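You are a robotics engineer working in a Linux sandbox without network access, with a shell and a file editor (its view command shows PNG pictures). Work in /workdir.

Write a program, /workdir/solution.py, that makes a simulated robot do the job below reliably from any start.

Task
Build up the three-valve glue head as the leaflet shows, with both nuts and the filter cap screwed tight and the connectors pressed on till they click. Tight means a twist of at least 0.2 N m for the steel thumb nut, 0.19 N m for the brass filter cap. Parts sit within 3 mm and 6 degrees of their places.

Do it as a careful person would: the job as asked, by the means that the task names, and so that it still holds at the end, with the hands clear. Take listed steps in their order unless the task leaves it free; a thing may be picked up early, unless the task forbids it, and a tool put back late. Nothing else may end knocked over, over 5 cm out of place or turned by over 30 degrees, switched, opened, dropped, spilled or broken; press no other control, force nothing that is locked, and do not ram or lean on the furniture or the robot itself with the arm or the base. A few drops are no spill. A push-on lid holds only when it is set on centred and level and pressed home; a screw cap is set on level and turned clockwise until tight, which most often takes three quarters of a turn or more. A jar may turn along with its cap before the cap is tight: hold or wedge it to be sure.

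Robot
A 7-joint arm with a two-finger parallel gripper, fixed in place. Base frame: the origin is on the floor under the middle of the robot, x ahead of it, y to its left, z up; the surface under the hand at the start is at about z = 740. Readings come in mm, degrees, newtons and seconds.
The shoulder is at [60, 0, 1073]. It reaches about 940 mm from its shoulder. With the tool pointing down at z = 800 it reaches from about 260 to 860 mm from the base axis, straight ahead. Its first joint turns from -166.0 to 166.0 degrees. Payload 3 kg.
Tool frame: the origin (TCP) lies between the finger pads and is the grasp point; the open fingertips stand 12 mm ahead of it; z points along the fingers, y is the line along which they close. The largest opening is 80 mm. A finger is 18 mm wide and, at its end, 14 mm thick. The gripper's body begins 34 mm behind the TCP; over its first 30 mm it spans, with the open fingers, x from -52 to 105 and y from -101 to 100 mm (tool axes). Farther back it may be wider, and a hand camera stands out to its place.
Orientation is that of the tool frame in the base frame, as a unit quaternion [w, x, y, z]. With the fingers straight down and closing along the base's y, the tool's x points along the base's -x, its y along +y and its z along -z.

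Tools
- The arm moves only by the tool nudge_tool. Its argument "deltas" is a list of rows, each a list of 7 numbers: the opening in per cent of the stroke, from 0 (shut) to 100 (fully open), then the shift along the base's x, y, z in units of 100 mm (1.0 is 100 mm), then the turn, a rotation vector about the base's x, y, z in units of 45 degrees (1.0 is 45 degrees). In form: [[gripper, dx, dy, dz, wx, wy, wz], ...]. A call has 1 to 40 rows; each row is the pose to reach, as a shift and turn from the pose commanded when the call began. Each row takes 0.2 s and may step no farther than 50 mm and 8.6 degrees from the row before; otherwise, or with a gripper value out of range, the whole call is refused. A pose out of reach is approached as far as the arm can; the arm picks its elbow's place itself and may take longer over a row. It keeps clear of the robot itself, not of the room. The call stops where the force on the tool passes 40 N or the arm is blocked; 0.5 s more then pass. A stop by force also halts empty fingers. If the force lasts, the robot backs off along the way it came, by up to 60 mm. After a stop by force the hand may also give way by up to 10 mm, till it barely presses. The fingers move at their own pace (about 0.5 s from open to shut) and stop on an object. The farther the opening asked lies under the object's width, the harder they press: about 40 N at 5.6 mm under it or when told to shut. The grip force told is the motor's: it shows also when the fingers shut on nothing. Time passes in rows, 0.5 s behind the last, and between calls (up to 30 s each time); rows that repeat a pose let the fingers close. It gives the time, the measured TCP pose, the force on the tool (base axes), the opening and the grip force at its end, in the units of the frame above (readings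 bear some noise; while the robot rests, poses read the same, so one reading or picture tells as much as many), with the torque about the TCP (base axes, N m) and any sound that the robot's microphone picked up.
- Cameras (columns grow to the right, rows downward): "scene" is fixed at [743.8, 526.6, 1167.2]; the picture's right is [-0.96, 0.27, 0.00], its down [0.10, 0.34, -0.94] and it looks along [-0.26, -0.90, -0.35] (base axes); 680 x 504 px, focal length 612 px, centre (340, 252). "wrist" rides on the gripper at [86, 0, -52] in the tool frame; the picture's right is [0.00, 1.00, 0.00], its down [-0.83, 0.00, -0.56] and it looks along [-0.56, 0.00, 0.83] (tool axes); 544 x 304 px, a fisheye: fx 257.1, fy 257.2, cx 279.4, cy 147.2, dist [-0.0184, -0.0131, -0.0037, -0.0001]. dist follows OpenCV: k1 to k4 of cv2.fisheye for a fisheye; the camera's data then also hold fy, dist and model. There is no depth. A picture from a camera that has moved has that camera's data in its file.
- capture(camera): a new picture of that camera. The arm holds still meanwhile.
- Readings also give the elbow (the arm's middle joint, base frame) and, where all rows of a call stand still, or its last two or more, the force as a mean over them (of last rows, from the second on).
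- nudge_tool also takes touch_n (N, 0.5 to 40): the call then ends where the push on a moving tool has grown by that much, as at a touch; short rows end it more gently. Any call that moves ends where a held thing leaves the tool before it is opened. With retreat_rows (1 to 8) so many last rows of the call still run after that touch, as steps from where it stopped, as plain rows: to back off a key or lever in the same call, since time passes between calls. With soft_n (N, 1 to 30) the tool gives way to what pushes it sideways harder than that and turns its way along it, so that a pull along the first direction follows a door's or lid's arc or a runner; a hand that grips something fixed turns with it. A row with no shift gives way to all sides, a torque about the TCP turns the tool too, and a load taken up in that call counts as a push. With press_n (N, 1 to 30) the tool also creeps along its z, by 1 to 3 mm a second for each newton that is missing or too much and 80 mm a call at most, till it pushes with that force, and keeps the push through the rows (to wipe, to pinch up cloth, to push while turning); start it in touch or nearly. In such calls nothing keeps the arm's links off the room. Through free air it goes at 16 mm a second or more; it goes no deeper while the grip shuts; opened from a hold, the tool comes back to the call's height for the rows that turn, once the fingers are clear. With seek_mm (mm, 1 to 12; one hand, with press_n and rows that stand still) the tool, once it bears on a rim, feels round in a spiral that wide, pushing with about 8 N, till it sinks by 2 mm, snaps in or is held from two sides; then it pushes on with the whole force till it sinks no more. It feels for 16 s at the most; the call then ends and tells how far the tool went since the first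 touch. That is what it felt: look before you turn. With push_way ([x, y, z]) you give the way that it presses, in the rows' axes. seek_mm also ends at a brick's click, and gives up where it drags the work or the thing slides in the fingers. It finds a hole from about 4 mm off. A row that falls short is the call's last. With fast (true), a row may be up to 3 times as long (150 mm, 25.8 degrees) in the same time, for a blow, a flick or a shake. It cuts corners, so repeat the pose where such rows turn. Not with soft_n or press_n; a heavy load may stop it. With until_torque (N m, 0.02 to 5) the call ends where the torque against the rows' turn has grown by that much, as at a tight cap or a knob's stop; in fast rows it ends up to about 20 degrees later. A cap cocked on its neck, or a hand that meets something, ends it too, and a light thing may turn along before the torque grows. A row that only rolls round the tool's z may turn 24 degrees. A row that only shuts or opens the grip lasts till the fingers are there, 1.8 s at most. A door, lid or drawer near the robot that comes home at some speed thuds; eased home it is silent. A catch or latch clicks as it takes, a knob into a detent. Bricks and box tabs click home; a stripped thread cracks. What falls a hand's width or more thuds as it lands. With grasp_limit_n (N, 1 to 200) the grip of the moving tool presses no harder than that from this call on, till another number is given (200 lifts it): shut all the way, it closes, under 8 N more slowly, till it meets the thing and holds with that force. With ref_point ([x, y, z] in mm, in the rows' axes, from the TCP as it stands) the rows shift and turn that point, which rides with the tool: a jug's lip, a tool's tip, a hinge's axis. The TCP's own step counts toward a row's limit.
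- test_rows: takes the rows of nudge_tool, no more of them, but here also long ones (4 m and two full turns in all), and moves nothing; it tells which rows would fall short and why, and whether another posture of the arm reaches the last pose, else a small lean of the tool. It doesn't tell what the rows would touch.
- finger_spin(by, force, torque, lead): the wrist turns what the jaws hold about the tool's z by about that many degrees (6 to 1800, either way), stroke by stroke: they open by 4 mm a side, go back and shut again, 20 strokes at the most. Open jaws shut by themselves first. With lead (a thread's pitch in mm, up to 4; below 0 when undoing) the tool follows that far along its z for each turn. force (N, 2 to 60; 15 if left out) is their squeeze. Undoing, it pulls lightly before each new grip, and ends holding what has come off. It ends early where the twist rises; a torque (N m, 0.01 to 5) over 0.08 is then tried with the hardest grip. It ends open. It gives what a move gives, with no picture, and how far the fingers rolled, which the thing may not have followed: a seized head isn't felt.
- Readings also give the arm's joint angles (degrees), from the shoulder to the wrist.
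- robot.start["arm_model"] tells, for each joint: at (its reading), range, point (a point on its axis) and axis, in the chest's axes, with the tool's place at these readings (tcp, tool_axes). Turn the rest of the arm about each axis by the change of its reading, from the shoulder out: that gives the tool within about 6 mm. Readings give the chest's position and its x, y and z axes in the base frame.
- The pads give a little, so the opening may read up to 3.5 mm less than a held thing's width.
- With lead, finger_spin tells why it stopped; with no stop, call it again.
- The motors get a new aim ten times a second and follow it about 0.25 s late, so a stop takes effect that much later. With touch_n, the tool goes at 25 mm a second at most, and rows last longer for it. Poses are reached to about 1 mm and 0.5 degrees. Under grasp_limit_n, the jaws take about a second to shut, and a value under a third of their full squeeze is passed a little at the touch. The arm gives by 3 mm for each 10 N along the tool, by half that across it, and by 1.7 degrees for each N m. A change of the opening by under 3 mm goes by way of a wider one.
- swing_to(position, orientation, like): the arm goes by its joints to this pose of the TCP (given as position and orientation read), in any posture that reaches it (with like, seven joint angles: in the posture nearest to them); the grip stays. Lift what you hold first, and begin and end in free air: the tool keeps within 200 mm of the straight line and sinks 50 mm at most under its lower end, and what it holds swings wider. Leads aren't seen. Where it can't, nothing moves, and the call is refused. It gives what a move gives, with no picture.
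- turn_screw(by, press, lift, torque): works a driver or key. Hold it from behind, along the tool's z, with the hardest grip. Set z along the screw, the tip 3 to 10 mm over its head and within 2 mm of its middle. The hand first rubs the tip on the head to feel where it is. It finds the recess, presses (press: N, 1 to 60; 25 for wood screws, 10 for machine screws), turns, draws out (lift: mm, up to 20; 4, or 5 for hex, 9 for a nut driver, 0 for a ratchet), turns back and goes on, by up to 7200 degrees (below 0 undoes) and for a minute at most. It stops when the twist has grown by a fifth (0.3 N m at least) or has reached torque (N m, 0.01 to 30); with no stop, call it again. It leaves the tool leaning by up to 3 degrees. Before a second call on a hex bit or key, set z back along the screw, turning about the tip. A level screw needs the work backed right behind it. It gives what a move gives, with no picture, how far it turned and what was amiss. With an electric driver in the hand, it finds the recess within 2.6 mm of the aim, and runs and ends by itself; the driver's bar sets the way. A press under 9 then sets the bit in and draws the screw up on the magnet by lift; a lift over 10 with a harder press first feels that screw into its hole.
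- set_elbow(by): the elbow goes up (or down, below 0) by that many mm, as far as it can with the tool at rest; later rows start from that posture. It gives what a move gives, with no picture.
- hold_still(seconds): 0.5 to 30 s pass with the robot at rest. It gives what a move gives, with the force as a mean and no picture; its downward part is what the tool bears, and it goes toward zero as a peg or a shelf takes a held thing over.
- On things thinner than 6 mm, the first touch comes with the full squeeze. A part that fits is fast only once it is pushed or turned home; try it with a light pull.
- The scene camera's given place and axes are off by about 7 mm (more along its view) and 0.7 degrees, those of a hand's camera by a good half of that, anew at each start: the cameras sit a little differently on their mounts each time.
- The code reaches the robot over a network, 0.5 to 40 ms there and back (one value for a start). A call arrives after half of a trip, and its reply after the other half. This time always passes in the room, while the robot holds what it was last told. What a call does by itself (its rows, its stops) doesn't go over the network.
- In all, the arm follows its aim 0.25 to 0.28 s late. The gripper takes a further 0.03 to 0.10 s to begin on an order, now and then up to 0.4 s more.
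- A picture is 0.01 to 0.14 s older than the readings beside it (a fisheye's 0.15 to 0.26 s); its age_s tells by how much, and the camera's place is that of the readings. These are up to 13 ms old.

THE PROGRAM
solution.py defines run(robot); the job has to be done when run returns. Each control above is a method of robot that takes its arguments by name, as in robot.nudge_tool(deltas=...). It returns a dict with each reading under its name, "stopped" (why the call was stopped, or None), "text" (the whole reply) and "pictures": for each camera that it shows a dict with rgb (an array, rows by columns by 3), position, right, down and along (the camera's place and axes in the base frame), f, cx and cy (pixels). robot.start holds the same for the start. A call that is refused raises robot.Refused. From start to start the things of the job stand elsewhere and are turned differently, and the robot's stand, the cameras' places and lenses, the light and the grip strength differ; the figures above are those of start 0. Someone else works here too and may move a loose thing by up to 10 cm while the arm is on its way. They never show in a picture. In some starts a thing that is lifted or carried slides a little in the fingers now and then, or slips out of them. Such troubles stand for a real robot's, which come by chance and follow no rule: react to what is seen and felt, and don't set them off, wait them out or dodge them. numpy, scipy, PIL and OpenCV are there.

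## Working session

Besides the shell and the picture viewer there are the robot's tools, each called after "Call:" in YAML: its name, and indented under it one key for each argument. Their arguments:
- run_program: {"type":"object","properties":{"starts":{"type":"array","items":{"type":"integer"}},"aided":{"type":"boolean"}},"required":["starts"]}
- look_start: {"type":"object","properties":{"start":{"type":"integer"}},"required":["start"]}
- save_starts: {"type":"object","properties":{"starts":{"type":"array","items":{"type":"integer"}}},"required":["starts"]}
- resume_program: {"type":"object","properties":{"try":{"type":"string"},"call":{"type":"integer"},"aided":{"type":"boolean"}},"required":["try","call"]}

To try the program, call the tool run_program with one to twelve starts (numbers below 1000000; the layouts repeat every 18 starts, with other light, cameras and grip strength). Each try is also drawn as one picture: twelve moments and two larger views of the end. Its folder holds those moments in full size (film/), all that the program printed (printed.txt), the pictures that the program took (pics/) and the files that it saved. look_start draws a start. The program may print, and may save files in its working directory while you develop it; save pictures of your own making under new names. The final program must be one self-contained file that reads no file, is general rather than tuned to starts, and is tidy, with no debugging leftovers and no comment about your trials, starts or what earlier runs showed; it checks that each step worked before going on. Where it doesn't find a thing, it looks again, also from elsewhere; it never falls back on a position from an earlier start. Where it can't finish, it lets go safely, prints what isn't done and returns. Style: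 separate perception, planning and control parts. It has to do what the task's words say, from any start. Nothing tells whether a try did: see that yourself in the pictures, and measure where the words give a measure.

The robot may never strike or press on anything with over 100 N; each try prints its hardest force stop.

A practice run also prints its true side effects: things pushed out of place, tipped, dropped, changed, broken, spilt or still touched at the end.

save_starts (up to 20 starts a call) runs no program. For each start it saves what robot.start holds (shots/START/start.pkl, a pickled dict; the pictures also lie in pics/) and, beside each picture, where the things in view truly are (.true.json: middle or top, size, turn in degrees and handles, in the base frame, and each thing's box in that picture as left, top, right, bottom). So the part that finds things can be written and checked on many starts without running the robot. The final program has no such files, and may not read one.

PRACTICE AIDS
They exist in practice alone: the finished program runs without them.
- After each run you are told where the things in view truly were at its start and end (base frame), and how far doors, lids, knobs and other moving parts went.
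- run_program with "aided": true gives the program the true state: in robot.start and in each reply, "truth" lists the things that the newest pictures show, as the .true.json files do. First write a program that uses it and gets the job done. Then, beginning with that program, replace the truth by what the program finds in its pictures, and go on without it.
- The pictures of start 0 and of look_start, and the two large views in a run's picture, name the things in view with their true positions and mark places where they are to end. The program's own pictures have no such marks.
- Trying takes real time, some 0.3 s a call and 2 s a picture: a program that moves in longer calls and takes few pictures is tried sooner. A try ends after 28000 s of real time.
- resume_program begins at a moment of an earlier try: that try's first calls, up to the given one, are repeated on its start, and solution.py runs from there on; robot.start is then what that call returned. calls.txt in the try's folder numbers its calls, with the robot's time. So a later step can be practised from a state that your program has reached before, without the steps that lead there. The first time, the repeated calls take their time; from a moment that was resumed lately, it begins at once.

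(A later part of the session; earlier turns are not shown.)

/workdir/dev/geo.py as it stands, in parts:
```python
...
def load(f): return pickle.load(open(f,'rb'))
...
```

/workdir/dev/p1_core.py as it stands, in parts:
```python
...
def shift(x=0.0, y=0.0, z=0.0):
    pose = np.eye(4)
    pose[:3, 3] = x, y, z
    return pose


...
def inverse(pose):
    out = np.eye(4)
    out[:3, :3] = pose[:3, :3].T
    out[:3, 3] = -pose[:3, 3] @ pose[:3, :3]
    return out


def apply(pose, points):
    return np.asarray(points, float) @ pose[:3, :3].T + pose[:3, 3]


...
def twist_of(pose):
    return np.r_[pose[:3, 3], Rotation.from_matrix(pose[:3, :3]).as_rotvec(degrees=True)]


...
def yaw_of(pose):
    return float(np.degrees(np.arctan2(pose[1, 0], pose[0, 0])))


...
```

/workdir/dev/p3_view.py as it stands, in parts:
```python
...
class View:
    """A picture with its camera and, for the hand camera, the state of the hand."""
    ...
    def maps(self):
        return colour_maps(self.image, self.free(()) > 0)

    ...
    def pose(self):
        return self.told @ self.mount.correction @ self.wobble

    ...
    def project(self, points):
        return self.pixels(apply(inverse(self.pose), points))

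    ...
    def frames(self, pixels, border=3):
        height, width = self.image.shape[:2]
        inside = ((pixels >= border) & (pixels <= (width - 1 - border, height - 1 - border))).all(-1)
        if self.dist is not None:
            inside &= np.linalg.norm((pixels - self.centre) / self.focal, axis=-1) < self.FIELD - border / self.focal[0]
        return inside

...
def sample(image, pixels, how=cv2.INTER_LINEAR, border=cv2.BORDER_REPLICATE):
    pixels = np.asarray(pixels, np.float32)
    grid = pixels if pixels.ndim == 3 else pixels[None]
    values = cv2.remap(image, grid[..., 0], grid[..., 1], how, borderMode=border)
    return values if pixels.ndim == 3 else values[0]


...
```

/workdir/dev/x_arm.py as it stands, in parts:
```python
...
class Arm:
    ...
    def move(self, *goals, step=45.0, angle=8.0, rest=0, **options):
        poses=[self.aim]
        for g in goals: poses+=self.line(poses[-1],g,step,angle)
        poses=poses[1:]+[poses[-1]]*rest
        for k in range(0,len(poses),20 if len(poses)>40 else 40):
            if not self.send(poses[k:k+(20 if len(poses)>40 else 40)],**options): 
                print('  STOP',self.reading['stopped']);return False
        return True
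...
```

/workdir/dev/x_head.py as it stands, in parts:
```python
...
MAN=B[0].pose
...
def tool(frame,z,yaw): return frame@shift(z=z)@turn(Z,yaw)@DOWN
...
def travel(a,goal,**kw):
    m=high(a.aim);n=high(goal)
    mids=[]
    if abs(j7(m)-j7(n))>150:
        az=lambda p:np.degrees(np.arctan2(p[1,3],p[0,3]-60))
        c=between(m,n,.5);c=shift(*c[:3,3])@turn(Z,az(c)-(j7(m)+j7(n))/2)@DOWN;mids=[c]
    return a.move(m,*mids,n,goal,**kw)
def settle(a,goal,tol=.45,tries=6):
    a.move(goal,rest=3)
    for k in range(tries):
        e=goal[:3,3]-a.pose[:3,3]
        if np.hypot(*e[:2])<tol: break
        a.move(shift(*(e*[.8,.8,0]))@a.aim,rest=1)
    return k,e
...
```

View /workdir/view/m.png

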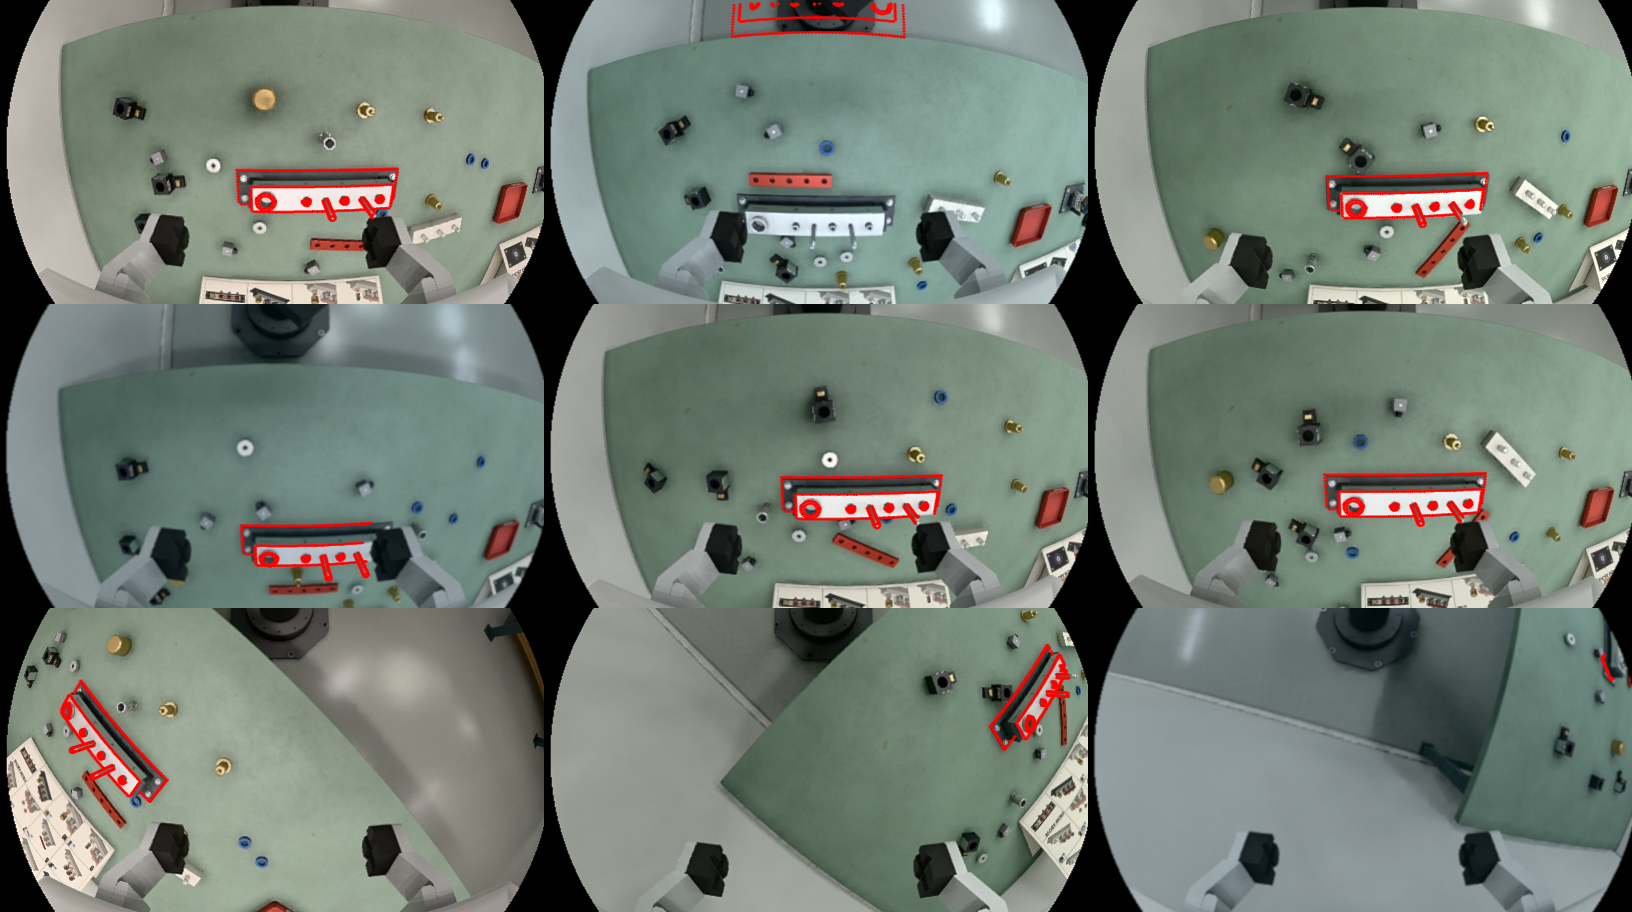

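```bash
cd /workdir/dev; cat > t4.py <<'E'
exec(open('d_head.py').read())
for s in range(18):
    st=pickle.load(open(f'../shots/{s}/start.pkl','rb'))
    if s==0: print(st.keys()); print(st['arm_model']); print({k:v for k,v in st['pictures']['wrist'].items() if k!='rgb'})
    w,x,y,z=st['orientation'];T=shift(*st['position']);T[:3,:3]=Rotation.from_quat([x,y,z,w]).as_matrix()
    vs=[View(st['pictures']['scene']),View(st['pictures']['wrist'],None,T,80)]
    g=np.arange(-800,801,20);P=np.dstack([*np.meshgrid(g,g),np.full((81,81),740)]).reshape(-1,3);r=np.hypot(P[:,0],P[:,1]);P=P[(r>300)&(r<700)]
    v=vs[0];u=v.project(P);tb=sample(v.maps['table'],u)*v.frames(u)
    m=(P*tb[:,None]).sum(0)/tb.sum()
    print(s,st['chest position'],st['joint angles'],'az',round(np.degrees(np.arctan2(m[1],m[0]))),round(tb.sum()),(inverse(T)@vs[1].told)[:3,3],vs[1].focal,vs[1].centre,round(yaw_of(T@np.diag([-1,1,-1,1.]))),T[2,2].round(2))
E
python t4.py
```

```text
dict_keys(['stopped', 'text', 't', 'position', 'orientation', 'wrist_force', 'torque', 'width', 'finger_force', 'joint angles', 'elbow', 'chest position', 'chest axes', 'pictures', 'arm_model'])
{'at': [-5.7, -11.94, -1.92, 120.97, -0.42, 70.96, -7.45], 'range': [[-164.0, 164.0], [-99.0, 99.0], [-164.0, 164.0], [6.0, 174.0], [-164.0, 164.0], [-33.0, 179.0], [-209.0, 119.0]], 'point': [[60.0, 0.0, 0.0], [60.0, 0.0, 0.0], [-5.0, 6.5, 309.2], [75.0, -4.3, 326.2], [461.5, -55.4, 279.0], [461.5, -55.4, 279.0], [548.8, -66.8, 172.0]], 'axis': [[0.0, 0.0, 1.0], [0.0994, 0.995, 0.0], [-0.2058, 0.0206, 0.9784], [0.132, 0.9912, 0.0069], [0.9373, -0.1226, -0.3261], [0.1296, 0.9916, 0.0], [0.0001, 0.0, -1.0]], 'slides': [False, False, False, False, False, False, False], 'tcp': [548.8, -66.8, 72.0], 'tool_axes': [[-1.0, 0.0, -0.0001], [0.0,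 1.0, 0.0], [0.0001, 0.0, -1.0]]}
{'position': array([ 462.9,  -66.8, 1197.5]), 'right': array([-0.,  1., -0.]), 'down': array([0.83, 0.  , 0.56]), 'along': array([ 0.56, -0.  , -0.83]), 'f': 257.1, 'cx': 279.4, 'cy': 147.2, 'fy': 257.2, 'dist': array([-0.02, -0.01, -0.  , -0.  ]), 'model': 'fisheye', 'age_s': 0.238}
0 [-0.1, 0.0, 1073.1] [-5.7, -11.9, -1.9, 121.0, -0.4, 71.0, -7.5] az -46 788 [ 86.    0.  -52.3] [257.1 257.2] [279.4 147.2] 0 -1.0
1 [-0.1, -0.2, 1072.9] [28.0, -18.7, 0.3, 142.0, 0.1, 56.7, 28.3] az 38 673 [ 86.8   0.5 -52.4] [257.1 257.2] [279.4 147.2] 0 -1.0
2 [-0.1, 0.0, 1073.0] [-10.7, -38.5, -2.6, 143.9, -1.7, 74.5, -12.3] az 3 946 [ 86.7  -0.8 -52.4] [257.1 257.2] [279.4 147.2] 0 -1.0
3 [-0.2, -0.2, 1073.0] [59.7, -3.6, 1.5, 121.5, 0.1, 62.1, 61.2] az 47 667 [ 85.8   0.3 -52.4] [257.1 257.2] [279.4 147.2] 0 -1.0
4 [0.1, 0.0, 1073.0] [16.2, -15.7, 0.9, 126.3, 0.3, 69.4, 17.0] az -3 789 [ 86.4   0.5 -52.2] [257.1 257.2] [279.4 147.2] 0 -1.0
5 [-0.2, -0.1, 1073.0] [12.3, -27.3, -45.2, 134.5, -20.7, 67.0, -21.1] az -7 767 [ 87.3  -0.6 -52.6] [257.1 257.2] [279.4 147.2] 0 -1.0
6 [-0.0, -0.0, 1073.1] [32.7, -27.1, 0.0, 147.0, 0.0, 60.1, 32.7] az -10 769 [ 86.5   0.3 -52.3] [257.1 257.2] [279.4 147.2] 0 -1.0
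7 [-0.0, -0.2, 1072.9] [-4.9, -16.1, -1.9, 137.8, -0.6, 58.3, -6.4] az -5 744 [ 87.   -0.1 -52.5] [257.1 257.2] [279.4 147.2] 0 -1.0
8 [0.0, -0.0, 1073.0] [45.2, -19.5, 0.1, 135.9, 0.0, 63.6, 45.2] az -12 736 [ 86.8   0.  -52.3] [257.1 257.2] [279.4 147.2] 0 -1.0
9 [-0.0, -0.1, 1073.0] [-1.4, -30.8, -2.1, 144.0, -1.2, 66.8, -2.8] az -9 769 [ 86.2  -0.2 -52.4] [257.1 257.2] [279.4 147.2] 0 -1.0
10 [-0.0, -0.1, 1073.0] [36.0, -8.4, 0.0, 130.3, 0.0, 58.1, 36.0] az 2 928 [ 86.    0.6 -52.5] [257.1 257.2] [279.4 147.2] 0 -1.0
11 [-0.0, 0.1, 1072.9] [-11.0, -18.2, -8.2, 129.9, -2.7, 68.1, -17.8] az -10 813 [ 86.1   0.2 -52.4] [257.1 257.2] [279.4 147.2] 0 -1.0
12 [-0.0, 0.2, 1072.9] [-15.4, -32.4, -1.1, 152.0, -0.7, 60.4, -16.0] az -49 840 [ 86.   -0.2 -52.6] [257.1 257.2] [279.4 147.2] 0 -1.0
13 [0.1, 0.1, 1073.0] [58.8, -4.9, 1.6, 118.6, 0.2, 66.3, 60.4] az -1 837 [ 86.7   0.3 -52.6] [257.1 257.2] [279.4 147.2] 0 -1.0
14 [0.2, 0.0, 1073.1] [-9.0, -40.4, -2.3, 146.1, -1.6, 74.3, -10.3] az 1 803 [ 87.    0.6 -52.8] [257.1 257.2] [279.4 147.2] 0 -1.0
15 [0.1, 0.1, 1073.1] [-8.3, -20.3, -18.5, 126.3, -6.6, 73.2, -23.8] az -13 745 [ 87.1  -0.2 -52.7] [257.1 257.2] [279.4 147.2] 0 -1.0
16 [-0.0, 0.0, 1073.0] [70.0, -36.0, 0.7, 147.9, 0.5, 68.1, 70.4] az 34 605 [ 86.5   0.5 -52.7] [257.1 257.2] [279.4 147.2] 0 -1.0
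17 [0.1, 0.1, 1073.0] [73.2, -22.3, 1.8, 129.8, 0.7, 72.5, 74.7] az 33 569 [ 86.9   0.  -52.5] [257.1 257.2] [279.4 147.2] 0 -1.0
```

```bash
cd /workdir; cat > solution.py <<'E'
import functools
exec(open('/workdir/dev/x_head.py').read())
def run(robot):
    a=Arm(robot)
    r=robot.test_rows(deltas=[[50,0,0,-1,0,0,0],[50,6,0,-1,0,0,0]]);print({k:v for k,v in r.items() if k!='truth'})
    r=robot.test_rows(deltas=[[50,0,0,-1,0,0,0]]);print({k:v for k,v in r.items() if k!='truth'})
    a.opening=34
    def rel(): return twist_of(inverse(MAN)@a.pose@DOWN)
    for yaw,z,ways in ((41,69,(1,-1)),(41,76,(1,-1)),(50,69,(1,-1)),(32,69,(1,-1))):
        g=tool(MAN,z,90+yaw-90 if False else yaw)
        travel(a,shift(z=75)@g,rest=3);a.aim=a.pose;settle(a,shift(z=75)@g)
        ok=a.move(shift(z=-75)@a.aim,step=5,touch_n=4);print(yaw,z,'down',ok,rel(),a.reading['wrist_force'],a.reading['torque'])
        if ok:
            for w in ways:
                settle(a,g);home=a.aim
                a.move(a.aim@shift(w*10),step=1,touch_n=3)
                F=np.array(a.reading['wrist_force'])@a.pose[:3,:3];T=np.array(a.reading['torque'])@a.pose[:3,:3]
                print('  way',w,'tool shift',apply(inverse(g),a.pose[:3,3]),'F',F,'T',T)
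                a.move(home,rest=2);a.aim=a.pose
        a.move(shift(z=80)@a.aim,step=10,rest=2);a.aim=a.pose
E
```

```text
(no output)
```

Call:
run_program:
  starts: [0]
  aided: true

```text
start 0: the program ran to its end; ended at 86 s after 61 calls; force stops 0; side effects: none; picture: runs/018_start0/film.png
truly, at the start (base frame, mm): small blue seal middle [692.0, -70.0, 744.0], turned 132.0 degrees; plunger needle middle [780.0, -203.0, 769.0], turned -127.0 degrees; core tube middle [529.0, -101.0, 766.0], turned 118.0 degrees; black valve coil middle [258.0, -564.0, 757.0], turned 138.0 degrees; small blue seal middle [612.0, -310.0, 744.0], turned -180.0 degrees; plunger needle middle [752.0, -239.0, 769.0], turned -127.0 degrees; core tube middle [684.0, -208.0, 766.0], turned 31.0 degrees; black valve coil middle [283.0, -696.0, 757.0], turned 52.0 degrees; small blue seal middle [742.0, -37.0, 744.0], turned 156.0 degrees; plunger needle middle [725.0, -274.0, 769.0], turned -127.0 degrees; core tube middle [422.0, -202.0, 766.0], turned -174.0 degrees; black valve coil middle [100.0, -513.0, 757.0], turned 112.0 degrees; red clamp bar middle [615.0, -411.0, 745.0], turned -141.0 degrees; short filter screen middle [409.0, -290.0, 763.0], turned -26.0 degrees; grey connector middle [443.0, -589.0, 752.0], turned 120.0 degrees; grey connector middle [207.0, -543.0, 752.0], turned -24.0 degrees
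truly, at the end (base frame, mm): small blue seal middle [692.0, -70.0, 744.0], turned 132.0 degrees; plunger needle middle [780.0, -203.0, 769.0], turned -127.0 degrees; core tube middle [529.0, -101.0, 766.0], turned 118.0 degrees; black valve coil middle [258.0, -564.0, 757.0], turned 138.0 degrees; small blue seal middle [612.0, -310.0, 744.0], turned -180.0 degrees; plunger needle middle [752.0, -239.0, 769.0], turned -127.0 degrees; core tube middle [684.0, -208.0, 766.0], turned 31.0 degrees; black valve coil middle [283.0, -696.0, 757.0], turned 52.0 degrees; small blue seal middle [742.0, -37.0, 744.0], turned 156.0 degrees; plunger needle middle [725.0, -274.0, 769.0], turned -127.0 degrees; core tube middle [422.0, -202.0, 766.0], turned -174.0 degrees; black valve coil middle [100.0, -513.0, 757.0], turned 112.0 degrees; red clamp bar middle [615.0, -411.0, 745.0], turned -141.0 degrees; short filter screen middle [409.0, -290.0, 763.0], turned -26.0 degrees; grey connector middle [443.0, -589.0, 752.0], turned 120.0 degrees; grey connector middle [207.0, -543.0, 752.0], turned -24.0 degrees
{'stopped': None, 'text': 'would fall short: row 2 (row 2: the arm is stretched; short by 307.0 mm and 0.0 degrees; no clear posture reaches the last pose from here)', 'would fall short': 'row 2 (row 2: the arm is stretched; short by 307.0 mm and 0.0 degrees; no clear posture reaches the last pose from here)', 'pictures': {}}
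{'stopped': None, 'text': 'every row is in reach', 'every row is in reach': '', 'pictures': {}}
41 69 down True [ 0.84 -0.33 72.    0.29  0.39 41.03] [-0.2, -1.4, 0.5] [-0.02, -0.02, -0.01]
  STOP stopped in row 5: the force on the tool changed by as much as was asked; the commanded pose now lies on the row's line, as far along as the tool got
  way 1 tool shift [ 2.49  0.6  -1.3 ] F [-0.9  -0.03 -0.11] T [0.03 0.04 0.03]
  STOP stopped in row 4: the force on the tool changed by as much as was asked; the commanded pose now lies on the row's line, as far along as the tool got
  way -1 tool shift [-2.39  1.05  0.1 ] F [ 0.3  -0.02 -0.2 ] T [-0.   -0.05  0.05]
41 76 down True [ 0.62 -0.4  77.3  -0.04 -0.11 40.87] [-0.7, 0.0, 0.4] [0.0, 0.01, 0.01]
  STOP stopped in row 5: the force on the tool changed by as much as was asked; the commanded pose now lies on the row's line, as far along as the tool got
  way 1 tool shift [ 2.63 -0.21 -1.6 ] F [ 0.58 -0.24 -0.3 ] T [ 0.   -0.   -0.03]
  STOP stopped in row 5: the force on the tool changed by as much as was asked; the commanded pose now lies on the row's line, as far along as the tool got
  way -1 tool shift [-2.49 -0.35  0.5 ] F [0.77 1.05 0.3 ] T [ 0.06 -0.03 -0.  ]
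  STOP stopped in row 14: the force on the tool changed by as much as was asked; the commanded pose now lies on the row's line, as far along as the tool got
50 69 down False [ 0.13 -0.04 89.7   0.26  0.02 49.95] [1.6, -2.0, 2.0] [0.16, 0.0, -0.08]
  STOP stopped in row 15: the force on the tool changed by as much as was asked; the commanded pose now lies on the row's line, as far along as the tool got
32 69 down False [ 0.27  0.52 71.3  -0.34  0.39 31.93] [0.5, -0.2, 1.3] [0.0, 0.01, 0.0]
```

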